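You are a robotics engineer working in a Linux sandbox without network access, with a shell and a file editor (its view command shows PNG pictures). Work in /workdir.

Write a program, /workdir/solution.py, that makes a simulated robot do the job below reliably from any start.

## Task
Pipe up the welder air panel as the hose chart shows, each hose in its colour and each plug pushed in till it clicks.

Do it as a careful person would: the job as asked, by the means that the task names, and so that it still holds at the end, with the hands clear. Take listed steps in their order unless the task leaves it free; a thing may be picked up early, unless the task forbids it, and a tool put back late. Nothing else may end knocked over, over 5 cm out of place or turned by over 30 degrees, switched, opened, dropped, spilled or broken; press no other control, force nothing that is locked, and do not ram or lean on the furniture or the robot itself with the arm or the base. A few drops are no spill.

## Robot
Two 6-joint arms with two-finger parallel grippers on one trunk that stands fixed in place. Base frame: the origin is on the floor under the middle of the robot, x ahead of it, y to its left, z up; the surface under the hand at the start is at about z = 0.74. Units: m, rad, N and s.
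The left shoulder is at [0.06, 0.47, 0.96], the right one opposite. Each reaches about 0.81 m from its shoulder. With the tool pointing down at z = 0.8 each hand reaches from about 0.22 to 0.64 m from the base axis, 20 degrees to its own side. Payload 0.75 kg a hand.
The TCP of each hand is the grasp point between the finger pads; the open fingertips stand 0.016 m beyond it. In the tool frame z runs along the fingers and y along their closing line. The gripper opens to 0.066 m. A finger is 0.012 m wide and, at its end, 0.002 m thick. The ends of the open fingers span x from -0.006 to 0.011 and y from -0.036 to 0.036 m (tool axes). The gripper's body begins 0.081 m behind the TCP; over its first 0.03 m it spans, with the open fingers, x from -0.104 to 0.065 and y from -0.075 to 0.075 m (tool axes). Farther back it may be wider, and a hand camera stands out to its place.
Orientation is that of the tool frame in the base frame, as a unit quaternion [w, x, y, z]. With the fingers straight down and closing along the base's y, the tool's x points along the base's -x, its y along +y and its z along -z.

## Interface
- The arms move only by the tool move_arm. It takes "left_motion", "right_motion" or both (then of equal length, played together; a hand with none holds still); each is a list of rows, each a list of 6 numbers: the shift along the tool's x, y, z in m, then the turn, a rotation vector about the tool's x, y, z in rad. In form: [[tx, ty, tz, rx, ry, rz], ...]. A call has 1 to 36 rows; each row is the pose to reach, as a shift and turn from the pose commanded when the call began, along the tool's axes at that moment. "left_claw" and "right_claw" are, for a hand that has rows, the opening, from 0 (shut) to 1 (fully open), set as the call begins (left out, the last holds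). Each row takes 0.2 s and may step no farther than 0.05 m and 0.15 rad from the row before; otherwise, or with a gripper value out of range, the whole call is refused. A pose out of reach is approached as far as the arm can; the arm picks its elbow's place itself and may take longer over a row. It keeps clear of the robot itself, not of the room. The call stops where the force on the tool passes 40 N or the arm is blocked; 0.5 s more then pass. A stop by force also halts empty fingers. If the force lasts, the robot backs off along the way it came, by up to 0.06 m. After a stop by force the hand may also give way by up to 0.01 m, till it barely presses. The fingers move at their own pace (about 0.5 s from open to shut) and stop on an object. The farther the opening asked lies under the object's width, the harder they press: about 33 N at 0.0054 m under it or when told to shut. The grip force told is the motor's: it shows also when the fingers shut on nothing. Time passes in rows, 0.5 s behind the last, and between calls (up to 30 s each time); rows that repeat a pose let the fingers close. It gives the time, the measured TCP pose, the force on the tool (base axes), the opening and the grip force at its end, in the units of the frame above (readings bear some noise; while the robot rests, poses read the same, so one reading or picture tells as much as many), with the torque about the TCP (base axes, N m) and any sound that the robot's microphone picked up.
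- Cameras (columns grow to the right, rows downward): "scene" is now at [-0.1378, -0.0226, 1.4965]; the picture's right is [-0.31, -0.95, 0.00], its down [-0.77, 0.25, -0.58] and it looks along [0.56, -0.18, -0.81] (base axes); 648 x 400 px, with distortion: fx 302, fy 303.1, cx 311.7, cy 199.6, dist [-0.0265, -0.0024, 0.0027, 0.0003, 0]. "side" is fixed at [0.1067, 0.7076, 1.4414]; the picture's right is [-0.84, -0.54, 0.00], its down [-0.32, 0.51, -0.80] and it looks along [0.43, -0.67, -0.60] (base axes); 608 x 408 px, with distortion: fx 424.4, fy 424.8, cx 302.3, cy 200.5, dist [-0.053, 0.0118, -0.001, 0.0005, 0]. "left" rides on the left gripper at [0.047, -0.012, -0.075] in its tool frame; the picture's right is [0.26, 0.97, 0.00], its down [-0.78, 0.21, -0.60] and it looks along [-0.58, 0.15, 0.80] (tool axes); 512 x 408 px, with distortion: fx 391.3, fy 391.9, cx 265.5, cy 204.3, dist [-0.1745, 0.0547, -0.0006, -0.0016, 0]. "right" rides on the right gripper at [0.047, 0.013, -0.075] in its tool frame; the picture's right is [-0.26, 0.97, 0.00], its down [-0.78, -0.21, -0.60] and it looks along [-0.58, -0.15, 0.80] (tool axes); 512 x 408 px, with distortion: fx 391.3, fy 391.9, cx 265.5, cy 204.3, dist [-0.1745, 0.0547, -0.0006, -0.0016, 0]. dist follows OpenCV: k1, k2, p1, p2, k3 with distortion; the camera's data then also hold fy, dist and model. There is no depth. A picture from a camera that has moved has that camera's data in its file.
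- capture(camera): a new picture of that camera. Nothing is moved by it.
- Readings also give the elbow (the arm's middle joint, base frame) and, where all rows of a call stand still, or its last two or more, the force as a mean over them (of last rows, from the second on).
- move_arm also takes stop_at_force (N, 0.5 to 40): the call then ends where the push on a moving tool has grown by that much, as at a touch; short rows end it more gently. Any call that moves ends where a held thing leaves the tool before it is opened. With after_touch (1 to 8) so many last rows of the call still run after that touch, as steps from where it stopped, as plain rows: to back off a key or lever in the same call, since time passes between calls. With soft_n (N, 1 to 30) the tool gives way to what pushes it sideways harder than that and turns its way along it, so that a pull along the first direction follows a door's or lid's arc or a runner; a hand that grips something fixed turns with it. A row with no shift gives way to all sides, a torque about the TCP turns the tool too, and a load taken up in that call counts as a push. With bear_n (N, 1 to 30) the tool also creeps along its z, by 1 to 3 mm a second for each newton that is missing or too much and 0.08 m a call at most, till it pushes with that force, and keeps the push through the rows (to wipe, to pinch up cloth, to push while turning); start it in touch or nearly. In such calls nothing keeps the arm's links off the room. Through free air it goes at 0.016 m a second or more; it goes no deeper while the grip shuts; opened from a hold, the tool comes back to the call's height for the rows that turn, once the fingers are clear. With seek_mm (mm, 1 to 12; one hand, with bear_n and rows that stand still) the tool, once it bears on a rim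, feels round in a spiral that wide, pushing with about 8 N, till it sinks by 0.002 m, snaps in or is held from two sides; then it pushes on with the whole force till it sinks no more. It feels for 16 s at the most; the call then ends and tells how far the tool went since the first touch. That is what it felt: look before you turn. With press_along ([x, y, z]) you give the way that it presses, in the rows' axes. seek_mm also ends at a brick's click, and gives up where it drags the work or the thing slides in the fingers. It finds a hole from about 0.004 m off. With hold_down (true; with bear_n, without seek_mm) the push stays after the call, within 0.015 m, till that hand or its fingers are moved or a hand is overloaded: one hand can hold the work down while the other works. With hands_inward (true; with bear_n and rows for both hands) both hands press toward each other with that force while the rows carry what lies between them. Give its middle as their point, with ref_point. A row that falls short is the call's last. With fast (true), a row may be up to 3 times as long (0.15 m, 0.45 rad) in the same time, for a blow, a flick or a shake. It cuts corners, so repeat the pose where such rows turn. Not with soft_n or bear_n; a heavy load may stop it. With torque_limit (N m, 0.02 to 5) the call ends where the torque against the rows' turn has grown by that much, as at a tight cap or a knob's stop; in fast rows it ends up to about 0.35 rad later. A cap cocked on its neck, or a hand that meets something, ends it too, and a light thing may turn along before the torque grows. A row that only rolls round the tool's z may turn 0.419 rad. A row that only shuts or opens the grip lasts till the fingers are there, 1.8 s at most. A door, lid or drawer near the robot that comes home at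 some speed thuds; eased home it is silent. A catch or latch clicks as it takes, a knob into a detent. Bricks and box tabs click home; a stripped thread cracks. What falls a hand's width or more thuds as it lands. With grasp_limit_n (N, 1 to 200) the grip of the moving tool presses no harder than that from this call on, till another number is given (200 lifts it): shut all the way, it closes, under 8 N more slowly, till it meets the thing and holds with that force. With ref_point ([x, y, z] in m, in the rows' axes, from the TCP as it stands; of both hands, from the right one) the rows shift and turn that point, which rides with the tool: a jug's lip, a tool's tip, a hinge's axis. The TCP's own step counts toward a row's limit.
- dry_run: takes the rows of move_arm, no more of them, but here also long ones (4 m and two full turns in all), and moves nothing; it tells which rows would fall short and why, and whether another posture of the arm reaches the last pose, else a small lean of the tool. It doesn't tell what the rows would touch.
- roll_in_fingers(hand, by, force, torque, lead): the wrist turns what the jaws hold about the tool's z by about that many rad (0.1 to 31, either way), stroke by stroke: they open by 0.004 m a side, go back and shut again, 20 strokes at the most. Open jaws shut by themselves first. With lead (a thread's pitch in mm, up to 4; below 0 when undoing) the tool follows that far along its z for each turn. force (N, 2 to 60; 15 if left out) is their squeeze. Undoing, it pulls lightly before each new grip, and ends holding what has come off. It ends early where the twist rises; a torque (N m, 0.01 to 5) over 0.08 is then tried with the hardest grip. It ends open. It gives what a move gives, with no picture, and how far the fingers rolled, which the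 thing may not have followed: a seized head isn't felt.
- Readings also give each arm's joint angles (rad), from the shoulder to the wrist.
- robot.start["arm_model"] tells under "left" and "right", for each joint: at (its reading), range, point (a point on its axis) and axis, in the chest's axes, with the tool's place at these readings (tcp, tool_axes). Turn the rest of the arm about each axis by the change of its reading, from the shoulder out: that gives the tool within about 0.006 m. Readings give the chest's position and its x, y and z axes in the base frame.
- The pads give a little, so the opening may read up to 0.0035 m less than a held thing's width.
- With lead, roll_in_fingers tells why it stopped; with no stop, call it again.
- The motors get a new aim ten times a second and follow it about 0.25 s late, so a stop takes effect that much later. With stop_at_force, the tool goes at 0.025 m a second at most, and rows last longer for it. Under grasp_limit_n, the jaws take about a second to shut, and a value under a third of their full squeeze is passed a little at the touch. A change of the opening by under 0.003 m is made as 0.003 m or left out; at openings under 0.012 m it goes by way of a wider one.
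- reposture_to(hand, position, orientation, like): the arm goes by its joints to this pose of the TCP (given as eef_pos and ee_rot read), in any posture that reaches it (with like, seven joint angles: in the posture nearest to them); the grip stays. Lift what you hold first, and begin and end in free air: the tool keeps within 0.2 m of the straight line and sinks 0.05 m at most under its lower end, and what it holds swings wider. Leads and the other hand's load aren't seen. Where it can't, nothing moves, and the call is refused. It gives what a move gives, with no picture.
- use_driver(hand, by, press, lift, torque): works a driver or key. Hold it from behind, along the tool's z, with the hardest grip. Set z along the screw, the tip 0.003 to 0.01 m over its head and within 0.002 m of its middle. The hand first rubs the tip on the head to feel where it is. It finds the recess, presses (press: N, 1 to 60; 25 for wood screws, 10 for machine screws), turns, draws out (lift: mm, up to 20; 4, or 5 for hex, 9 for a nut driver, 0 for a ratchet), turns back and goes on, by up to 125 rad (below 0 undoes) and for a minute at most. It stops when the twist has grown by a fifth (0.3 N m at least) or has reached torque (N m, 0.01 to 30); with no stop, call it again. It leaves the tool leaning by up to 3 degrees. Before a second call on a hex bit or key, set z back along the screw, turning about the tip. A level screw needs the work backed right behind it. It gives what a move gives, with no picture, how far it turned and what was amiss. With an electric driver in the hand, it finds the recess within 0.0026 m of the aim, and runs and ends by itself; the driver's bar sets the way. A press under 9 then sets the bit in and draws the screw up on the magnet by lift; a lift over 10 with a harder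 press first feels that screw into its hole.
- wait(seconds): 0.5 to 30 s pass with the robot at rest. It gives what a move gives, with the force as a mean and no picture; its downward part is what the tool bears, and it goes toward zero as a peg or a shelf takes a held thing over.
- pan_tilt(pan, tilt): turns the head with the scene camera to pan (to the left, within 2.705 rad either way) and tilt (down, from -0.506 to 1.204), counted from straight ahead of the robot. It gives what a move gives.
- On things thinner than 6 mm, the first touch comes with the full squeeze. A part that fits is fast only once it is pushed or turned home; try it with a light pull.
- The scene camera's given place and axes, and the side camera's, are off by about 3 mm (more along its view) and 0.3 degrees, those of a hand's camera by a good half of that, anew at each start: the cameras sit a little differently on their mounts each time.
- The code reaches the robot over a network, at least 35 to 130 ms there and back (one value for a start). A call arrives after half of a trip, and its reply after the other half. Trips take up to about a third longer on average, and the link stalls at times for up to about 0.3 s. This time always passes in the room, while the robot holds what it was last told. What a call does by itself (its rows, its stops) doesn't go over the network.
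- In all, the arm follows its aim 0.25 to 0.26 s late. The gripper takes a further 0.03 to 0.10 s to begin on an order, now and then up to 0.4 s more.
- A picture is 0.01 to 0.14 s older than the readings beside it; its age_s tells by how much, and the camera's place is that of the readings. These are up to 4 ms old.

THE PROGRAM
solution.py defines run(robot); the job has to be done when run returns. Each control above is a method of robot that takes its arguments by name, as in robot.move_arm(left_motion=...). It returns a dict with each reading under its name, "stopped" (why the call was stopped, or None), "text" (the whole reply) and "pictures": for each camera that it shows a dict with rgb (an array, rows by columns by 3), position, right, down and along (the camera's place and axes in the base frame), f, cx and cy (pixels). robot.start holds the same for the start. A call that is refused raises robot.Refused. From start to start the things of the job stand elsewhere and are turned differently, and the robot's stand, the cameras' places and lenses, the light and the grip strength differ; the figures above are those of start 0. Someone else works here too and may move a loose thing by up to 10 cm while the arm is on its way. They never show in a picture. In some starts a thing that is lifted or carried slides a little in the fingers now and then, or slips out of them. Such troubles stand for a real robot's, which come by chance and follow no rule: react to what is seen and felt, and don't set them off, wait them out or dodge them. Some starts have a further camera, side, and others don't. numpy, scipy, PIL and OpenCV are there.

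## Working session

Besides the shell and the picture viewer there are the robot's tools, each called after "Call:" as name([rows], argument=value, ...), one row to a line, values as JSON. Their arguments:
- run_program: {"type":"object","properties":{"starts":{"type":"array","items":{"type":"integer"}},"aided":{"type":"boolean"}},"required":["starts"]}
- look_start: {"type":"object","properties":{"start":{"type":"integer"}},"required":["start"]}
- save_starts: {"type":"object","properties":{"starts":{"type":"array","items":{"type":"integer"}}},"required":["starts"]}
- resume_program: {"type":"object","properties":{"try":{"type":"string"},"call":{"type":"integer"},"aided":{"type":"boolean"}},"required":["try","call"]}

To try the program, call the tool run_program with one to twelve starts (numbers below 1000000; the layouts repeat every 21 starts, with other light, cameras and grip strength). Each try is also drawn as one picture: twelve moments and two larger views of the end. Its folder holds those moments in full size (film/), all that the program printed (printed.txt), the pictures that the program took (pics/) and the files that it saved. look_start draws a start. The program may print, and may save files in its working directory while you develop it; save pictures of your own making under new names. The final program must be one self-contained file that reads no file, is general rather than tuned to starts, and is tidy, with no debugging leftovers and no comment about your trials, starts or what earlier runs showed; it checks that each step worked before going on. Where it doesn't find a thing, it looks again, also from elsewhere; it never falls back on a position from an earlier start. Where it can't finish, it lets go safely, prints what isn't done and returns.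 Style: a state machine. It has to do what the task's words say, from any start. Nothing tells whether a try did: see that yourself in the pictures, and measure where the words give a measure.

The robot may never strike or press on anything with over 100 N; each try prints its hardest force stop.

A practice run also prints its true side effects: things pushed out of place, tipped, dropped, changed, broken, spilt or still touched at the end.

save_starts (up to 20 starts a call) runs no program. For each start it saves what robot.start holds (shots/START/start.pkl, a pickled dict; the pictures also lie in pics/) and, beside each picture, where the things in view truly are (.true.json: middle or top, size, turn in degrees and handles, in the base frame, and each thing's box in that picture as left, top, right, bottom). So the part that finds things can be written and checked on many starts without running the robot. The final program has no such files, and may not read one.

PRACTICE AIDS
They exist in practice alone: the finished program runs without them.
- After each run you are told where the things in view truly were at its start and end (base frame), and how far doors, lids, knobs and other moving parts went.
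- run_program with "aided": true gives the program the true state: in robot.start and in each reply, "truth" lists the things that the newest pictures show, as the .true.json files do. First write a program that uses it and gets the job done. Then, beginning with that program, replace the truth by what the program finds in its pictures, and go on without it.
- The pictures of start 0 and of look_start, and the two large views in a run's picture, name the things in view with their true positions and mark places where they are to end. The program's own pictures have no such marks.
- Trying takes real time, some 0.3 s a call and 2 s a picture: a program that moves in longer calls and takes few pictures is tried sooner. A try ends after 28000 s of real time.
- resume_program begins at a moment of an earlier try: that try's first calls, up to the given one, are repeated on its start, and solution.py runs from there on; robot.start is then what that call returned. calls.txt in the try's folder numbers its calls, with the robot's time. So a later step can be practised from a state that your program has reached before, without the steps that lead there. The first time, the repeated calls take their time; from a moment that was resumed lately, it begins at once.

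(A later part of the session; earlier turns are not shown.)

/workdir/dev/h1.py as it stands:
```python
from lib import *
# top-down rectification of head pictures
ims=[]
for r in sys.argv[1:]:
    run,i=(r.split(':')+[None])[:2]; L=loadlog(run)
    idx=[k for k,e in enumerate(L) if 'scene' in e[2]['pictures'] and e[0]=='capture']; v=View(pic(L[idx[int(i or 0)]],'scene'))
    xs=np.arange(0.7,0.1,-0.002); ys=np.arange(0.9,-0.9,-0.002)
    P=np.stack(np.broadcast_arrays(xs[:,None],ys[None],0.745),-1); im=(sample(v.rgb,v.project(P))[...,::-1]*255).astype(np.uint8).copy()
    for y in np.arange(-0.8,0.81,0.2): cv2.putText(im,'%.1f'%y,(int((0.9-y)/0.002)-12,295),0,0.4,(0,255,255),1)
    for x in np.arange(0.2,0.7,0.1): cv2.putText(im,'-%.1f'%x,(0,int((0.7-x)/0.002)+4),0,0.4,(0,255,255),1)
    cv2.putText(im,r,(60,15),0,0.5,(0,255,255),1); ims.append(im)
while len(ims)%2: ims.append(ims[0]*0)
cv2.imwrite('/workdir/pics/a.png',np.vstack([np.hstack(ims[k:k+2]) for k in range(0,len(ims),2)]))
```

Call:
run_program(starts=[42,43,44,45,46,47,48,49,50,51,52,53])

```text
start 42: the program ran to its end; ended at 1463 s after 956 calls; force stops 5, the hardest at 40 N; side effects: none; picture: runs/014_start42/film.png
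truly, at the start (base frame, m): blue air hose middle [0.273, 0.181, 0.744]; blue hose plug middle [0.351, 0.263, 0.748], turned -56.0 degrees; blue hose plug middle [0.378, 0.223, 0.748], turned -56.0 degrees; red air hose middle [0.315, 0.29, 0.744]; red hose plug middle [0.413, 0.341, 0.748], turned -70.0 degrees; red hose plug middle [0.43, 0.296, 0.748], turned -70.0 degrees; yellow air hose middle [0.285, 0.08, 0.744]; yellow hose plug middle [0.363, 0.162, 0.748], turned -56.0 degrees; yellow hose plug middle [0.39, 0.122, 0.748], turned -56.0 degrees; black air hose middle [0.383, -0.053, 0.744]; black hose plug middle [0.493, -0.024, 0.748], turned -87.0 degrees; black hose plug middle [0.495, -0.072, 0.748], turned -87.0 degrees; green air hose middle [0.356, 0.123, 0.753]; green hose plug middle [0.462, 0.094, 0.748], turned -113.0 degrees; green hose plug middle [0.443, 0.051, 0.748], turned -113.0 degrees; yellow air hose middle [0.395, -0.258, 0.744]
truly, at the end (base frame, m): blue air hose middle [0.446, 0.281, 0.77]; blue hose plug middle [0.539, 0.213, 0.79], turned -91.0 degrees; blue hose plug middle [0.539, 0.35, 0.79], turned -88.0 degrees; red air hose middle [0.423, 0.233, 0.776]; red hose plug middle [0.43, 0.341, 0.751], turned 177.0 degrees; red hose plug middle [0.538, 0.255, 0.79], turned 90.0 degrees; yellow air hose middle [0.437, 0.094, 0.769]; yellow hose plug middle [0.539, 0.171, 0.79], turned -89.0 degrees; yellow hose plug middle [0.539, 0.021, 0.79], turned -89.0 degrees; black air hose middle [0.429, 0.092, 0.774]; black hose plug middle [0.539, 0.117, 0.79], turned -90.0 degrees; black hose plug middle [0.538, 0.063, 0.79], turned -90.0 degrees; green air hose middle [0.432, -0.059, 0.775]; green hose plug middle [0.538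, -0.021, 0.79], turned -90.0 degrees; green hose plug middle [0.539, -0.117, 0.789], turned -90.0 degrees; yellow air hose middle [0.429, -0.084, 0.76]
NOT seated 12 setbacks 24 clock 1462 real 6508

start 43: the program ran to its end; ended at 989 s after 733 calls; force stops 60, the hardest at 65 N; side effects: air hose blue is still touched; picture: runs/014_start43/film.png
truly, at the start (base frame, m): blue air hose middle [0.313, 0.268, 0.744]; blue hose plug middle [0.426, 0.26, 0.748], turned -106.0 degrees; blue hose plug middle [0.413, 0.214, 0.748], turned -106.0 degrees; red air hose middle [0.357, 0.376, 0.744]; red hose plug middle [0.463, 0.418, 0.748], turned -81.0 degrees; red hose plug middle [0.47, 0.371, 0.748], turned -81.0 degrees; yellow air hose middle [0.354, 0.138, 0.744]; yellow hose plug middle [0.464, 0.163, 0.748], turned -90.0 degrees; yellow hose plug middle [0.464, 0.115, 0.748], turned -90.0 degrees; black air hose middle [0.312, -0.058, 0.744]; black hose plug middle [0.419, -0.021, 0.748], turned -83.0 degrees; black hose plug middle [0.425, -0.068, 0.748], turned -83.0 degrees; green air hose middle [0.346, 0.037, 0.744]; green hose plug middle [0.453, 0.074, 0.748], turned -83.0 degrees; green hose plug middle [0.458, 0.027, 0.748], turned -83.0 degrees; yellow air hose middle [0.296, -0.276, 0.744]
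truly, at the end (base frame, m): blue air hose middle [0.318, 0.286, 0.744]; blue hose plug middle [0.416, 0.372, 0.748], turned -64.0 degrees; blue hose plug middle [0.43, 0.219, 0.748], turned -105.0 degrees; red air hose middle [0.301, 0.411, 0.744]; red hose plug middle [0.412, 0.431, 0.748], turned -91.0 degrees; red hose plug middle [0.411, 0.392, 0.748], turned -87.0 degrees; yellow air hose middle [0.454, 0.096, 0.789]; yellow hose plug middle [0.539, 0.171, 0.79], turned -89.0 degrees; yellow hose plug middle [0.539, 0.021, 0.79], turned -91.0 degrees; black air hose middle [0.428, 0.093, 0.779]; black hose plug middle [0.539, 0.117, 0.79], turned -90.0 degrees; black hose plug middle [0.538, 0.063, 0.79], turned -91.0 degrees; green air hose middle [0.43, -0.069, 0.778]; green hose plug middle [0.538, -0.117, 0.79], turned 90.0 degrees; green hose plug middle [0.539, -0.021, 0.79], turned 90.0 degrees; yellow air hose middle [0.431, -0.116, 0.776]
NOT seated 9 setbacks 36 clock 989 real 5046

start 44: the program ran to its end; ended at 907 s after 710 calls; force stops 6, the hardest at 40 N; side effects: none; picture: runs/014_start44/film.png
truly, at the start (base frame, m): blue air hose middle [0.383, 0.117, 0.744]; blue hose plug middle [0.49, 0.154, 0.748], turned -81.0 degrees; blue hose plug middle [0.497, 0.106, 0.748], turned -81.0 degrees; red air hose middle [0.369, 0.217, 0.744]; red hose plug middle [0.473, 0.261, 0.748], turned -79.0 degrees; red hose plug middle [0.482, 0.214, 0.748], turned -79.0 degrees; yellow air hose middle [0.317, 0.027, 0.744]; yellow hose plug middle [0.415, 0.084, 0.748], turned -72.0 degrees; yellow hose plug middle [0.429, 0.038, 0.748], turned -72.0 degrees; black air hose middle [0.292, -0.138, 0.746]; black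 hose plug middle [0.405, -0.128, 0.748], turned -95.0 degrees; black hose plug middle [0.401, -0.17, 0.748], turned -95.0 degrees; green air hose middle [0.401, -0.112, 0.744]; green hose plug middle [0.512, -0.089, 0.748], turned -90.0 degrees; green hose plug middle [0.511, -0.137, 0.748], turned -90.0 degrees; yellow air hose middle [0.316, -0.346, 0.744]
truly, at the end (base frame, m): blue air hose middle [0.442, 0.18, 0.774]; blue hose plug middle [0.539, 0.113, 0.79], turned -91.0 degrees; blue hose plug middle [0.538, 0.251, 0.79], turned -90.0 degrees; red air hose middle [0.43, 0.192, 0.773]; red hose plug middle [0.539, 0.209, 0.79], turned -90.0 degrees; red hose plug middle [0.537, 0.155, 0.79], turned -90.0 degrees; yellow air hose middle [0.435, -0.011, 0.772]; yellow hose plug middle [0.538, 0.07, 0.79], turned -89.0 degrees; yellow hose plug middle [0.538, -0.079, 0.79], turned -90.0 degrees; black air hose middle [0.429, -0.009, 0.775]; black hose plug middle [0.538, 0.017, 0.79], turned -90.0 degrees; black hose plug middle [0.539, -0.037, 0.79], turned -90.0 degrees; green air hose middle [0.431, -0.168, 0.77]; green hose plug middle [0.539, -0.121, 0.79], turned -90.0 degrees; green hose plug middle [0.538, -0.217, 0.789], turned -90.0 degrees; yellow air hose middle [0.431, -0.216, 0.774]
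ALL seated 16 setbacks 5 clock 906 real 4716

start 45: the program ran to its end; ended at 1426 s after 944 calls; force stops 4, the hardest at 52 N; side effects: none; picture: runs/014_start45/film.png
truly, at the start (base frame, m): blue air hose middle [0.35, 0.272, 0.744]; blue hose plug middle [0.462, 0.258, 0.748], turned -109.0 degrees; blue hose plug middle [0.447, 0.213, 0.748], turned -109.0 degrees; red air hose middle [0.386, 0.437, 0.744]; red hose plug middle [0.496, 0.411, 0.748], turned -116.0 degrees; red hose plug middle [0.476, 0.368, 0.748], turned -116.0 degrees; yellow air hose middle [0.304, 0.116, 0.744]; yellow hose plug middle [0.41, 0.156, 0.748], turned -82.0 degrees; yellow hose plug middle [0.416, 0.109, 0.748], turned -82.0 degrees; black air hose middle [0.361, -0.022, 0.747]; black hose plug middle [0.473, -0.021, 0.748], turned -104.0 degrees; black hose plug middle [0.461, -0.068, 0.748], turned -104.0 degrees; green air hose middle [0.38, 0.101, 0.747]; green hose plug middle [0.49, 0.11, 0.748], turned -95.0 degrees; green hose plug middle [0.486, 0.062, 0.748], turned -95.0 degrees; yellow air hose middle [0.3, -0.203, 0.744]
truly, at the end (base frame, m): blue air hose middle [0.301, 0.32, 0.744]; blue hose plug middle [0.41, 0.349, 0.748], turned -86.0 degrees; blue hose plug middle [0.41, 0.328, 0.748], turned -73.0 degrees; red air hose middle [0.302, 0.408, 0.744]; red hose plug middle [0.412, 0.424, 0.748], turned -93.0 degrees; red hose plug middle [0.412, 0.395, 0.748], turned -84.0 degrees; yellow air hose middle [0.442, 0.069, 0.794]; yellow hose plug middle [0.537, 0.17, 0.79], turned -89.0 degrees; yellow hose plug middle [0.538, 0.021, 0.789], turned -91.0 degrees; black air hose middle [0.427, 0.085, 0.763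]; black hose plug middle [0.521, -0.004, 0.748], turned 62.0 degrees; black hose plug middle [0.538, 0.117, 0.79], turned 90.0 degrees; green air hose middle [0.434, -0.049, 0.78]; green hose plug middle [0.537, -0.021, 0.79], turned -90.0 degrees; green hose plug middle [0.539, -0.117, 0.79], turned -91.0 degrees; yellow air hose middle [0.431, -0.116, 0.775]
NOT seated 11 setbacks 27 clock 1426 real 7427

start 46: the program ran to its end; ended at 1443 s after 939 calls; force stops 3, the hardest at 40 N; side effects: none; picture: runs/014_start46/film.png
truly, at the start (base frame, m): blue air hose middle [0.329, 0.33, 0.744]; blue hose plug middle [0.436, 0.371, 0.748], turned -81.0 degrees; blue hose plug middle [0.443, 0.323, 0.748], turned -81.0 degrees; red air hose middle [0.343, 0.455, 0.744]; red hose plug middle [0.453, 0.482, 0.748], turned -88.0 degrees; red hose plug middle [0.455, 0.434, 0.748], turned -88.0 degrees; yellow air hose middle [0.289, 0.261, 0.744]; yellow hose plug middle [0.402, 0.264, 0.748], turned -101.0 degrees; yellow hose plug middle [0.392, 0.218, 0.748], turned -100.0 degrees; black air hose middle [0.309, 0.066, 0.744]; black hose plug middle [0.419, 0.092, 0.748], turned -89.0 degrees; black hose plug middle [0.42, 0.044, 0.748], turned -89.0 degrees; green air hose middle [0.394, 0.183, 0.745]; green hose plug middle [0.473, 0.263, 0.748], turned -91.0 degrees; green hose plug middle [0.47, 0.214, 0.748], turned -93.0 degrees; yellow air hose middle [0.305, -0.153, 0.744]
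truly, at the end (base frame, m): blue air hose middle [0.433, 0.381, 0.772]; blue hose plug middle [0.539, 0.451, 0.79], turned -90.0 degrees; blue hose plug middle [0.538, 0.313, 0.79], turned -90.0 degrees; red air hose middle [0.308, 0.521, 0.744]; red hose plug middle [0.416, 0.55, 0.748], turned -88.0 degrees; red hose plug middle [0.421, 0.511, 0.748], turned -83.0 degrees; yellow air hose middle [0.435, 0.196, 0.773]; yellow hose plug middle [0.539, 0.271, 0.79], turned -90.0 degrees; yellow hose plug middle [0.539, 0.121, 0.79], turned -91.0 degrees; black air hose middle [0.429, 0.191, 0.775]; black hose plug middle [0.539, 0.217, 0.79], turned -90.0 degrees; black hose plug middle [0.538, 0.163, 0.79], turned -90.0 degrees; green air hose middle [0.451, -0.007, 0.766]; green hose plug middle [0.538, 0.079, 0.79], turned -90.0 degrees; green hose plug middle [0.538, -0.017, 0.79], turned -90.0 degrees; yellow air hose middle [0.431, -0.017, 0.776]
NOT seated 10 setbacks 28 clock 1443 real 8048

start 47: the program ran to its end; ended at 1200 s after 869 calls; force stops 1, the hardest at 40 N; side effects: none; picture: runs/014_start47/film.png
truly, at the start (base frame, m): blue air hose middle [0.304, 0.158, 0.744]; blue hose plug middle [0.415, 0.183, 0.748], turned -90.0 degrees; blue hose plug middle [0.415, 0.135, 0.748], turned -90.0 degrees; red air hose middle [0.314, 0.238, 0.744]; red hose plug middle [0.422, 0.275, 0.748], turned -84.0 degrees; red hose plug middle [0.427, 0.227, 0.748], turned -84.0 degrees; yellow air hose middle [0.287, 0.011, 0.744]; yellow hose plug middle [0.388, 0.061, 0.748], turned -76.0 degrees; yellow hose plug middle [0.399, 0.014, 0.748], turned -76.0 degrees; black air hose middle [0.318, -0.149, 0.744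]; black hose plug middle [0.43, -0.134, 0.748], turned -95.0 degrees; black hose plug middle [0.426, -0.181, 0.748], turned -95.0 degrees; green air hose middle [0.398, -0.092, 0.744]; green hose plug middle [0.509, -0.067, 0.748], turned -89.0 degrees; green hose plug middle [0.509, -0.115, 0.748], turned -89.0 degrees; yellow air hose middle [0.381, -0.385, 0.748]
truly, at the end (base frame, m): blue air hose middle [0.433, 0.183, 0.772]; blue hose plug middle [0.539, 0.251, 0.79], turned -89.0 degrees; blue hose plug middle [0.539, 0.113, 0.79], turned -91.0 degrees; red air hose middle [0.429, 0.182, 0.776]; red hose plug middle [0.538, 0.209, 0.79], turned -91.0 degrees; red hose plug middle [0.539, 0.155, 0.79], turned -90.0 degrees; yellow air hose middle [0.439, 0.003, 0.765]; yellow hose plug middle [0.539, 0.071, 0.79], turned -89.0 degrees; yellow hose plug middle [0.539, -0.079, 0.79], turned -91.0 degrees; black air hose middle [0.429, -0.012, 0.776]; black hose plug middle [0.538, 0.017, 0.79], turned -90.0 degrees; black hose plug middle [0.538, -0.038, 0.79], turned -89.0 degrees; green air hose middle [0.431, -0.169, 0.773]; green hose plug middle [0.539, -0.121, 0.79], turned -90.0 degrees; green hose plug middle [0.539, -0.217, 0.79], turned -90.0 degrees; yellow air hose middle [0.435, -0.219, 0.788]
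ALL seated 16 setbacks 13 clock 1200 real 5523

start 48: the program ran to its end; ended at 1136 s after 839 calls; force stops 2, the hardest at 40 N; side effects: none; picture: runs/014_start48/film.png
truly, at the start (base frame, m): blue air hose middle [0.324, 0.179, 0.744]; blue hose plug middle [0.436, 0.201, 0.748], turned -91.0 degrees; blue hose plug middle [0.435, 0.153, 0.748], turned -91.0 degrees; red air hose middle [0.284, 0.332, 0.744]; red hose plug middle [0.396, 0.32, 0.748], turned -108.0 degrees; red hose plug middle [0.381, 0.275, 0.748], turned -108.0 degrees; yellow air hose middle [0.397, 0.081, 0.744]; yellow hose plug middle [0.508, 0.104, 0.748], turned -91.0 degrees; yellow hose plug middle [0.507, 0.056, 0.748], turned -91.0 degrees; black air hose middle [0.388, -0.097, 0.744]; black hose plug middle [0.501, -0.082, 0.748], turned -95.0 degrees; black hose plug middle [0.497, -0.13, 0.748], turned -95.0 degrees; green air hose middle [0.302, 0.002, 0.744]; green hose plug middle [0.415, 0.002, 0.748], turned -102.0 degrees; green hose plug middle [0.405, -0.045, 0.748], turned -102.0 degrees; yellow air hose middle [0.307, -0.292, 0.747]
truly, at the end (base frame, m): blue air hose middle [0.431, 0.233, 0.781]; blue hose plug middle [0.538, 0.163, 0.79], turned 89.0 degrees; blue hose plug middle [0.538, 0.301, 0.79], turned 90.0 degrees; red air hose middle [0.428, 0.231, 0.782]; red hose plug middle [0.539, 0.205, 0.79], turned 90.0 degrees; red hose plug middle [0.538, 0.259, 0.79], turned 90.0 degrees; yellow air hose middle [0.434, 0.046, 0.78]; yellow hose plug middle [0.539, -0.029, 0.79], turned 89.0 degrees; yellow hose plug middle [0.538, 0.12, 0.79], turned 91.0 degrees; black air hose middle [0.429, 0.044, 0.775];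 black hose plug middle [0.538, 0.067, 0.79], turned -90.0 degrees; black hose plug middle [0.537, 0.013, 0.79], turned -91.0 degrees; green air hose middle [0.431, -0.118, 0.771]; green hose plug middle [0.539, -0.071, 0.79], turned -89.0 degrees; green hose plug middle [0.538, -0.167, 0.79], turned -90.0 degrees; yellow air hose middle [0.439, -0.17, 0.782]
ALL seated 16 setbacks 8 clock 1136 real 5102

start 49: the program ran to its end; ended at 988 s after 746 calls; force stops 1, the hardest at 40 N; side effects: none; picture: runs/014_start49/film.png
truly, at the start (base frame, m): blue air hose middle [0.273, 0.274, 0.744]; blue hose plug middle [0.373, 0.327, 0.748], turned -74.0 degrees; blue hose plug middle [0.386, 0.281, 0.748], turned -74.0 degrees; red air hose middle [0.383, 0.425, 0.744]; red hose plug middle [0.493, 0.401, 0.748], turned -114.0 degrees; red hose plug middle [0.474, 0.357, 0.748], turned -114.0 degrees; yellow air hose middle [0.401, 0.172, 0.744]; yellow hose plug middle [0.512, 0.197, 0.748], turned -90.0 degrees; yellow hose plug middle [0.512, 0.149, 0.748], turned -90.0 degrees; black air hose middle [0.363, -0.006, 0.744]; black hose plug middle [0.474, 0.016, 0.748], turned -91.0 degrees; black hose plug middle [0.473, -0.032, 0.748], turned -91.0 degrees; green air hose middle [0.315, 0.095, 0.744]; green hose plug middle [0.423, 0.128, 0.748], turned -85.0 degrees; green hose plug middle [0.427, 0.08, 0.748], turned -85.0 degrees; yellow air hose middle [0.333, -0.206, 0.744]
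truly, at the end (base frame, m): blue air hose middle [0.433, 0.333, 0.772]; blue hose plug middle [0.538, 0.401, 0.79], turned -89.0 degrees; blue hose plug middle [0.539, 0.263, 0.79], turned -90.0 degrees; red air hose middle [0.429, 0.331, 0.775]; red hose plug middle [0.538, 0.359, 0.79], turned -90.0 degrees; red hose plug middle [0.539, 0.305, 0.79], turned -90.0 degrees; yellow air hose middle [0.434, 0.145, 0.774]; yellow hose plug middle [0.538, 0.22, 0.79], turned -89.0 degrees; yellow hose plug middle [0.539, 0.071, 0.79], turned -91.0 degrees; black air hose middle [0.43, 0.142, 0.773]; black hose plug middle [0.539, 0.167, 0.79], turned -90.0 degrees; black hose plug middle [0.539, 0.113, 0.79], turned -90.0 degrees; green air hose middle [0.434, -0.011, 0.766]; green hose plug middle [0.539, 0.029, 0.79], turned -90.0 degrees; green hose plug middle [0.539, -0.067, 0.79], turned -90.0 degrees; yellow air hose middle [0.432, -0.071, 0.775]
ALL seated 16 setbacks 7 clock 988 real 5194

start 50: the program ran to its end; ended at 1462 s after 870 calls; force stops 6, the hardest at 46 N; side effects: air pluga is still touched; picture: runs/014_start50/film.png
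truly, at the start (base frame, m): blue air hose middle [0.382, 0.161, 0.744]; blue hose plug middle [0.496, 0.162, 0.748], turned -102.0 degrees; blue hose plug middle [0.486, 0.115, 0.748], turned -102.0 degrees; red air hose middle [0.363, 0.281, 0.744]; red hose plug middle [0.467, 0.327, 0.748], turned -78.0 degrees; red hose plug middle [0.477, 0.28, 0.748], turned -78.0 degrees; yellow air hose middle [0.278, 0.004, 0.747]; yellow hose plug middle [0.381, 0.051, 0.749], turned -77.0 degrees; yellow hose plug middle [0.39, 0.004, 0.748], turned -79.0 degrees; black air hose middle [0.383, -0.116, 0.744]; black hose plug middle [0.496, -0.127, 0.748], turned -108.0 degrees; black hose plug middle [0.481, -0.172, 0.748], turned -108.0 degrees; green air hose middle [0.383, 0.006, 0.744]; green hose plug middle [0.497, 0.007, 0.748], turned -103.0 degrees; green hose plug middle [0.487, -0.04, 0.748], turned -102.0 degrees; yellow air hose middle [0.272, -0.395, 0.744]
truly, at the end (base frame, m): blue air hose middle [0.433, 0.182, 0.771]; blue hose plug middle [0.538, 0.251, 0.79], turned -89.0 degrees; blue hose plug middle [0.539, 0.113, 0.79], turned -91.0 degrees; red air hose middle [0.429, 0.18, 0.774]; red hose plug middle [0.539, 0.209, 0.789], turned -90.0 degrees; red hose plug middle [0.539, 0.155, 0.79], turned -90.0 degrees; yellow air hose middle [0.435, -0.014, 0.773]; yellow hose plug middle [0.538, 0.071, 0.79], turned -89.0 degrees; yellow hose plug middle [0.538, -0.079, 0.79], turned -91.0 degrees; black air hose middle [0.43, -0.011, 0.772]; black hose plug middle [0.538, 0.017, 0.79], turned -90.0 degrees; black hose plug middle [0.539, -0.037, 0.79], turned -90.0 degrees; green air hose middle [0.226, -0.502, 0.843]; green hose plug middle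 [0.306, -0.508, 0.949], turned 86.0 degrees; green hose plug middle [0.199, -0.393, 0.699], turned -85.0 degrees; yellow air hose middle [0.278, -0.4, 0.744]
NOT seated 8 setbacks 29 clock 1462 real 8074

start 51: the program ran to its end; ended at 1425 s after 971 calls; force stops 6, the hardest at 40 N; side effects: none; picture: runs/014_start51/film.png
truly, at the start (base frame, m): blue air hose middle [0.311, 0.125, 0.744]; blue hose plug middle [0.421, 0.153, 0.748], turned -88.0 degrees; blue hose plug middle [0.423, 0.105, 0.748], turned -88.0 degrees; red air hose middle [0.274, 0.29, 0.744]; red hose plug middle [0.387, 0.278, 0.748], turned -108.0 degrees; red hose plug middle [0.372, 0.233, 0.748], turned -108.0 degrees; yellow air hose middle [0.365, 0.009, 0.748]; yellow hose plug middle [0.461, 0.061, 0.748], turned -71.0 degrees; yellow hose plug middle [0.471, 0.043, 0.748], turned -66.0 degrees; black air hose middle [0.329, -0.082, 0.744]; black hose plug middle [0.436, -0.128, 0.748], turned -125.0 degrees; black hose plug middle [0.398, -0.169, 0.748], turned -127.0 degrees; green air hose middle [0.338, 0.021, 0.753]; green hose plug middle [0.437, -0.019, 0.75], turned 77.0 degrees; green hose plug middle [0.426, -0.043, 0.749], turned 46.0 degrees; yellow air hose middle [0.38, -0.383, 0.744]
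truly, at the end (base frame, m): blue air hose middle [0.434, 0.18, 0.769]; blue hose plug middle [0.538, 0.251, 0.79], turned -89.0 degrees; blue hose plug middle [0.538, 0.113, 0.79], turned -91.0 degrees; red air hose middle [0.433, 0.182, 0.764]; red hose plug middle [0.538, 0.155, 0.79], turned 90.0 degrees; red hose plug middle [0.539, 0.209, 0.79], turned 90.0 degrees; yellow air hose middle [0.463, -0.007, 0.786]; yellow hose plug middle [0.539, 0.071, 0.79], turned -89.0 degrees; yellow hose plug middle [0.538, -0.079, 0.789], turned -90.0 degrees; black air hose middle [0.428, -0.01, 0.777]; black hose plug middle [0.538, 0.017, 0.79], turned -90.0 degrees; black hose plug middle [0.539, -0.038, 0.79], turned -89.0 degrees; green air hose middle [0.427, -0.193, 0.761]; green hose plug middle [0.539, -0.217, 0.79], turned 90.0 degrees; green hose plug middle [0.523, -0.128, 0.75], turned 110.0 degrees; yellow air hose middle [0.443, -0.217, 0.77]
NOT seated 12 setbacks 28 clock 1425 real 6240

start 52: the program ran to its end; ended at 1427 s after 966 calls; force stops 0; side effects: air pluga on the floor; air plugb on the floor; picture: runs/014_start52/film.png
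truly, at the start (base frame, m): blue air hose middle [0.312, 0.276, 0.749]; blue hose plug middle [0.419, 0.293, 0.749], turned 106.0 degrees; blue hose plug middle [0.414, 0.238, 0.748], turned 64.0 degrees; red air hose middle [0.268, 0.319, 0.744]; red hose plug middle [0.369, 0.367, 0.748], turned -77.0 degrees; red hose plug middle [0.382, 0.321, 0.748], turned -77.0 degrees; yellow air hose middle [0.34, 0.202, 0.744]; yellow hose plug middle [0.448, 0.169, 0.748], turned -120.0 degrees; yellow hose plug middle [0.424, 0.127, 0.748], turned -118.0 degrees; black air hose middle [0.392, -0.045, 0.744]; black hose plug middle [0.503, -0.025, 0.748], turned -92.0 degrees; black hose plug middle [0.501, -0.073, 0.748], turned -92.0 degrees; green air hose middle [0.349, 0.031, 0.744]; green hose plug middle [0.453, 0.077, 0.748], turned -78.0 degrees; green hose plug middle [0.463, 0.03, 0.748], turned -78.0 degrees; yellow air hose middle [0.319, -0.185, 0.752]
truly, at the end (base frame, m): blue air hose middle [0.348, 0.488, 0.006]; blue hose plug middle [0.294, 0.587, 0.009], turned -138.0 degrees; blue hose plug middle [0.265, 0.562, 0.008], turned -145.0 degrees; red air hose middle [0.436, 0.299, 0.779]; red hose plug middle [0.539, 0.309, 0.79], turned 90.0 degrees; red hose plug middle [0.539, 0.255, 0.79], turned 89.0 degrees; yellow air hose middle [0.435, 0.096, 0.771]; yellow hose plug middle [0.539, 0.171, 0.79], turned -89.0 degrees; yellow hose plug middle [0.538, 0.022, 0.79], turned -91.0 degrees; black air hose middle [0.429, 0.092, 0.777]; black hose plug middle [0.539, 0.117, 0.79], turned -90.0 degrees; black hose plug middle [0.539, 0.063, 0.79], turned -90.0 degrees; green air hose middle [0.431, -0.07, 0.771]; green hose plug middle [0.538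, -0.021, 0.79], turned -90.0 degrees; green hose plug middle [0.539, -0.117, 0.79], turned -90.0 degrees; yellow air hose middle [0.43, -0.117, 0.78]
NOT seated 14 setbacks 21 clock 1427 real 6040

start 53: the program ran to its end; ended at 1356 s after 958 calls; force stops 3, the hardest at 40 N; side effects: none; picture: runs/014_start53/film.png
truly, at the start (base frame, m): blue air hose middle [0.286, 0.197, 0.744]; blue hose plug middle [0.378, 0.264, 0.748], turned -66.0 degrees; blue hose plug middle [0.397, 0.22, 0.748], turned -66.0 degrees; red air hose middle [0.299, 0.345, 0.744]; red hose plug middle [0.41, 0.367, 0.748], turned -91.0 degrees; red hose plug middle [0.409, 0.319, 0.748], turned -91.0 degrees; yellow air hose middle [0.398, 0.202, 0.752]; yellow hose plug middle [0.503, 0.162, 0.748], turned -123.0 degrees; yellow hose plug middle [0.476, 0.122, 0.748], turned -123.0 degrees; black air hose middle [0.316, -0.028, 0.744]; black hose plug middle [0.431, -0.021, 0.748], turned -98.0 degrees; black hose plug middle [0.421, -0.068, 0.748], turned -98.0 degrees; green air hose middle [0.285, 0.049, 0.744]; green hose plug middle [0.394, 0.078, 0.748], turned -87.0 degrees; green hose plug middle [0.398, 0.03, 0.748], turned -89.0 degrees; yellow air hose middle [0.359, -0.28, 0.744]
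truly, at the end (base frame, m): blue air hose middle [0.433, 0.283, 0.779]; blue hose plug middle [0.539, 0.213, 0.79], turned 89.0 degrees; blue hose plug middle [0.539, 0.351, 0.79], turned 90.0 degrees; red air hose middle [0.428, 0.283, 0.781]; red hose plug middle [0.537, 0.255, 0.79], turned 90.0 degrees; red hose plug middle [0.539, 0.309, 0.789], turned 89.0 degrees; yellow air hose middle [0.435, 0.096, 0.776]; yellow hose plug middle [0.539, 0.021, 0.79], turned 90.0 degrees; yellow hose plug middle [0.538, 0.171, 0.79], turned 89.0 degrees; black air hose middle [0.455, 0.046, 0.768]; black hose plug middle [0.539, 0.117, 0.79], turned -89.0 degrees; black hose plug middle [0.538, 0.063, 0.79], turned -89.0 degrees; green air hose middle [0.429, -0.068, 0.773]; green hose plug middle [0.538, -0.021, 0.79], turned -89.0 degrees; green hose plug middle [0.536, -0.117, 0.79], turned -90.0 degrees; yellow air hose middle [0.431, -0.117, 0.774]
ALL seated 16 setbacks 18 clock 1356 real 6202
```

```bash
cd /workdir/dev; python h1.py $(for s in 42 43 44 45 46 47 48 49 50 51 52 53; do echo 014_start$s:-1; done); for s in 42 43; do echo "== $s"; python tr.py 014_start$s | cut -c1-170; done
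```

```text
== 42

red2 t=42 #21 l 0.00 c0.2 at [-121 296 7]/21/1 s0.99 leash 109 >[-140 445 8]o0 g4.7
blue3 t=75 #40 l 0.00 c0.9 at [-171 223 7]/35/1 s0.98 leash 121 >[-140 485 8]o0 g4.6
red15 t=126 #64 r 0.00 c0.0 at [-113 -140 8]/-13/1 s0.96 leash 97 >[-140 -485 8]o0 g4.6
green10 t=165 #83 r 0.25 k0.4 c4.1 at [-91 48 7]/-5/0 s0.97 leash 103 >[-141 -115 8]o0 g4.7
red1 t=246 #122 l b-1 0.85 r0.12 k0.4 o31 c12.5 at [-49 131 8]/-94/1 s0.93 >[-63 189 8]o0 g14.3
 !t=255 #132 carry: the plug sits badly in the fingers
 SET_DOWN red1 t=262 #132 <#133 stop r28>
 !t=286 #143 approach: there is no room for the fingers
red2 t=296 #145 l 0.00 c0.1 at [-130 141 6]/-111/1 s1.00 leash 91 >[-140 525 8]o0 g4.2
yellow7 t=331 #163 l 0.65 c0.5 at [-161 126 8]/39/1 s0.97 >[-48 121 8]o0 g14.6 {-0.4,0.3>16.4 f24/16!}
yellow4 t=365 #192 l 0.55 c0.0 at [-63 135 7]/39/1 s1.00 g14.6 {-0.5,0.6>16.6 f32/14!}
blue3 t=406 #222 l 0.55 r-0.06 c0.7 at [-230 305 7]/-74/0 s0.94 >[-55 323 8]o0 g14.9 {-1.2,0.2>0.8 f6/18} {0.2,-0.3>16.6 f24/17!}
blue0 t=453 #262 l 0.55 c1.1 at [-105 309 9]/83/-12 s0.96 g14.9 {-1.0,0.9>17.2 f41/12} [0 blue -3.9 s0.85] [0 blue -2.9 s0.80]
blue0 t=490 #293 l 0.55 r0.24 c1.4 at [-15 350 50]/2/0 s0.80 g14.9 {?,?>17.0 f37/2!}
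black5 t=515 #309 l 0.65 r-0.06 k-0.2 o32 c4.7 at [-55 -24 7]/4/1 s0.63 >[-71 -13 8]o0 g15.0 {-1.2,1.0>17.3 f32/13!}
black6 t=555 #340 l 0.65 r0.06 k0.4 o31 c12.0 at [-34 -2 7]/-28/0 s0.70 g0.0
 !t=555 #340 grasp: the fingers closed to 0.0 mm
black6 t=570 #349 l 0.75 r-0.06 k0.2 o32 c6.1 at [-30 -20 8]/-30/-0 s0.79 g14.5
 !t=576 #356 carry: the plug sits badly in the fingers
 SET_DOWN black6 t=578 #356
 !t=596 #367 approach: there is no room for the fingers
black6 t=620 #380 l 0.00 k-0.4 c5.1 at [-26 18 8]/-23/2 s0.63 leash 91 g0.0
 !t=620 #380 grasp: the fingers closed to 0.0 mm
 !t=632 #414 find: the plug was not found
black6 t=697 #421 l 0.50 c26.5 at [-25 17 7]/-23/1 s0.70 leash 43 g4.6
 SET_DOWN black6 t=707 #430
black6 t=724 #439 l 0.55 r0.12 o21 c17.8 at [-46 35 7]/-24/0 s0.81 g14.6 {-1.2,-0.8>17.6 f41/15!}
green8 t=772 #473 r 0.65 c0.7 at [-126 -126 8]/-2/1 s0.93 >[-56 -131 8]o0 g14.8 {0.5,-0.1>14.9 f41/15 STOP} [8 green -2.9 s0.86] [8 green -3.9 s0.87]
green8 t=807 #504 r 0.55 r0.24 c1.7 at [-16 -21 51]/2/-2 s0.87 g14.6 {?,?>16.6 f37/-4!}
green10 t=829 #520 r 0.55 c0.0 at [-87 -175 7]/-51/-0 s0.96 g14.5 {-0.1,-0.2>14.0 f41/14 STOP} [10 green -3.8 s0.80] [10 green -2.9 s0.81]
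green10 t=867 #553 r 0.55 r-0.24 c0.3 at [-15 -118 49]/2/0 s0.81 g15.0 <#561 stop r4> {?,?>17.6 f37/5!}
yellow9 t=889 #570 r 0.55 r-0.06 c0.4 at [-44 -235 7]/0/1 s0.99 >[-71 -193 8]o0 g14.9 {0.3,0.1>16.1 f32/17 STOP!}
yellow11 t=926 #602 r 0.65 o21 c4.9 at [-23 -93 8]/8/-0 s0.97 g0.0
 !t=926 #602 grasp: the fingers closed to 0.0 mm
yellow11 t=940 #611 r 0.65 k-0.2 o32 c4.8 at [-23 -95 8]/6/0 s0.98 g0.0
 !t=940 #611 grasp: the fingers closed to 0.0 mm
yellow11 t=956 #622 r 0.25 c4.0 at [-15 -93 7]/3/3 s1.03 leash 55 g0.0
 !t=956 #622 grasp: the fingers closed to 0.0 mm
 !t=965 #651 find: the plug was not found
yellow11 t=1020 #664 r 0.25 k0.4 c5.4 at [-20 -98 8]/-37/-4 s0.63 leash 85 g0.0
 !t=1020 #664 grasp: the fingers closed to 0.0 mm
 !t=1032 #697 find: the plug was not found
yellow11 t=1088 #710 r 0.25 c3.7 at [-23 -95 8]/-44/-4 s0.56 leash 85 g0.8
 !t=1088 #710 grasp: the fingers closed to 0.8 mm
 !t=1100 #744 find: the plug was not found x2
yellow11 t=1211 #781 r 0.50 c26.2 at [-15 -98 8]/-49/-2 s0.62 leash 37 g0.0
 !t=1211 #781 grasp: the fingers closed to 0.0 mm
 !t=1222 #815 find: the plug was not found
yellow11 t=1287 #828 r 0.25 c3.7 at [-22 -98 8]/-33/-2 s0.60 leash 85 g0.0
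 !t=1287 #828 grasp: the fingers closed to 0.0 mm
 !t=1298 #861 find: the plug was not found
blue13 t=1347 #865 r 0.55 c0.5 at [-118 -347 7]/-14/1 s0.97 >[-48 -355 8]o0 g14.8 {-0.4,-0.2>17.3 f41/16!}
blue14 t=1385 #896 r 0.75 c1.6 at [-27 -358 7]/-20/1 s0.89 g14.9 {0.2,-0.4>15.5 f24/13!}
red2 t=1428 #928 l 0.45 r0.06 k-0.2 o26 c8.4 at [-140 432 9]/-42/10 s0.87 >[-71 385 8]o0 g14.6 {-0.6,-0.3>17.7 f32/17!}
== 43

red2 t=40 #21 l 0.00 c0.0 at [-78 372 7]/10/1 s1.01 leash 97 >[-140 445 8]o0 g4.7
red2 t=65 #37 l 0.00 c0.4 at [-137 391 7]/4/1 s1.01 leash 91 >[-140 445 8]o0 g5.5
red15 t=98 #56 r 0.00 c0.0 at [-104 -168 6]/3/1 s1.00 leash 97 >[-140 -475 8]o0 g4.7
green8 t=130 #74 r 0.25 c0.7 at [-91 27 7]/7/1 s0.97 leash 97 >[-140 -115 8]o0 g5.1
blue0 t=164 #93 l 0.65 r0.06 k0.2 o32 c3.3 at [-123 261 7]/-16/1 s0.97 >[-48 251 8]o0 g14.4
 !t=172 #102 carry: the plug sits badly in the fingers
 SET_DOWN blue0 t=174 #102
yellow7 t=193 #109 l 0.65 c0.6 at [-85 116 7]/-0/1 s0.97 >[-48 121 8]o0 g14.8 {0.6,0.6>1.8 f6/23} {0.8,-0.3>16.7 f32/16!}
yellow4 t=240 #152 l 0.55 c0.0 at [-76 140 7]/42/1 s1.00 g14.8 {-0.9,0.3>16.7 f41/17!}
blue3 t=280 #185 l 0.65 r0.06 c0.9 at [-123 222 7]/-10/0 s0.97 >[-28 273 8]o0 g14.8
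 !t=288 #195 carry: the plug sits badly in the fingers
 SET_DOWN blue3 t=291 #195
black5 t=320 #206 r 0.00 c0.0 at [-131 -21 6]/7/1 s0.88 leash 97 >[-140 -85 8]o0 g4.7
black5 t=345 #222 r 0.00 c0.0 at [-141 -17 7]/7/0 s0.82 leash 97 >[-140 -85 8]o0 g4.7
black5 t=379 #240 l 0.55 c0.2 at [-143 -10 6]/8/2 s0.66 >[-71 -13 8]o0 g14.8 {-1.4,0.7>17.8 f41/13!}
black6 t=427 #277 l 0.65 r0.06 c24.4 at [-44 22 7]/-30/-0 s0.78 g14.8
 !t=438 #292 align: the plug sits badly in the fingers
 SET_DOWN black6 t=442 #292
black6 t=460 #301 l 0.65 c23.8 at [-37 47 7]/-22/0 s0.67 g14.8 {-2.5,-1.0>14.2 f41/21 STOP STOP}
 !t=487 #316 release: the hand did not arrive g29.6 [6 black -3.4 s0.63] [6 black -3.0 s0.60] [6 black -2.7 s0.57] [6 black -3.0 s0.59]
black6 t=507 #342 l 0.45 c1.6 at [-15 63 50]/-1/0 s0.59 g14.4 {?,?>15.3 f37/1!}
green8 t=535 #359 r 0.65 o21 c2.8 at [-130 -168 6]/1/1 s0.93 >[-63 -141 8]o0 g14.8 {0.4,-0.1>14.3 f32/16!}
green10 t=571 #390 r 0.55 c0.0 at [-82 -164 7]/-53/-0 s0.90 g14.8 {-0.6,0.2>15.6 f24/12!}
yellow9 t=605 #420 r 0.65 r-0.12 c1.5 at [-152 -226 7]/13/1 s0.97 >[-71 -193 8]o0 g14.4
 !t=613 #430 carry: the plug sits badly in the fingers
 SET_DOWN yellow9 t=617 #430
yellow9 t=640 #443 r 0.00 c0.5 at [-198 -225 8]/37/-0 s0.96 leash 91 >[-140 -285 8]o0 g4.3
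yellow9 t=666 #459 r 0.65 c0.3 at [-143 -221 8]/1/1 s0.95 >[-63 -183 8]o0 g14.8 {1.0,-0.3>16.0 f24/15!}
yellow11 t=700 #488 r 0.45 r0.06 c0.9 at [-106 -215 7]/-60/-0 s0.97 g14.4 {-0.6,-0.6>16.2 f32/16!}
blue13 t=736 #519 r 0.65 r-0.06 k-0.2 o32 c2.6 at [-41 -387 7]/-5/0 s0.95 >[-63 -375 8]o0 g14.8 {-2.1,-2.2>-2.3 f6/24} {-0.0,-0.6>15.5 f32/14!}
blue14 t=784 #563 r b-1 0.75 r-0.06 k-0.2 o32 c7.8 at [-27 -273 8]/16/1 s0.97 g14.4 {1.8,0.1>13.1 f41/23 STOP STOP STOP}
 !t=809 #578 release: the hand did not arrive g30.4
 !t=813 #578 recover: the hand did not arrive
 !t=816 #578 find: the arm was stopped: stopped (right hand): the force on the tool passed its limit at 40 N (
 !t=819 #578 find: the arm was stopped: stopped (right hand): the force on the tool passed its limit at 65 N ( <#602 stop r7>
 !t=821 #578 find: the move was stopped x2
 !t=827 #578 recover: the move was stopped
 !t=831 #578 find: the move was stopped
 !t=833 #578 recover: the move was stopped
 !t=837 #578 find: the move was stopped
 !t=840 #578 recover: the move was stopped
 !t=843 #578 find: the move was stopped
 !t=845 #578 recover: the move was stopped
 !t=849 #578 find: the move was stopped
 !t=851 #578 recover: the move was stopped
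 !t=855 #578 find: the move was stopped
 !t=857 #578 recover: the move was stopped
 !t=861 #578 find: the move was stopped
 !t=863 #578 recover: the move was stopped
 !t=867 #578 find: the move was stopped
 !t=869 #578 recover: the move was stopped
 !t=873 #578 find: the move was stopped
 !t=875 #578 recover: the move was stopped
 !t=879 #578 find: the move was stopped
 !t=882 #578 recover: the move was stopped
 !t=886 #578 find: the move was stopped
 !t=888 #578 recover: the move was stopped
 !t=892 #578 find: the move was stopped
 !t=895 #578 recover: the move was stopped
 !t=898 #578 find: the move was stopped
 !t=901 #578 recover: the move was stopped
 !t=905 #578 find: the move was stopped
 !t=908 #578 recover: the move was stopped
 !t=911 #578 find: the move was stopped
 !t=914 #578 recover: the move was stopped
 !t=918 #578 find: the move was stopped
 !t=921 #578 recover: the move was stopped
 !t=925 #578 find: the move was stopped
 !t=927 #578 recover: the move was stopped
 !t=931 #578 find: the move was stopped
 !t=934 #578 recover: the move was stopped
 !t=937 #578 find: the move was stopped
 !t=940 #578 recover: the move was stopped
 !t=944 #578 find: the move was stopped
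 !t=946 #578 recover: the move was stopped
 !t=950 #578 find: the move was stopped
 !t=953 #578 recover: the move was stopped
 !t=956 #578 find: the move was stopped
 !t=959 #578 recover: the move was stopped
 !t=963 #578 find: the move was stopped
 !t=966 #578 recover: the move was stopped
 !t=969 #578 find: the move was stopped
 !t=972 #578 recover: the move was stopped
 !t=976 #578 find: the move was stopped
 !t=979 #578 recover: the move was stopped
 !t=982 #578 find: the move was stopped
 !t=985 #578 finish: the move was stopped
```

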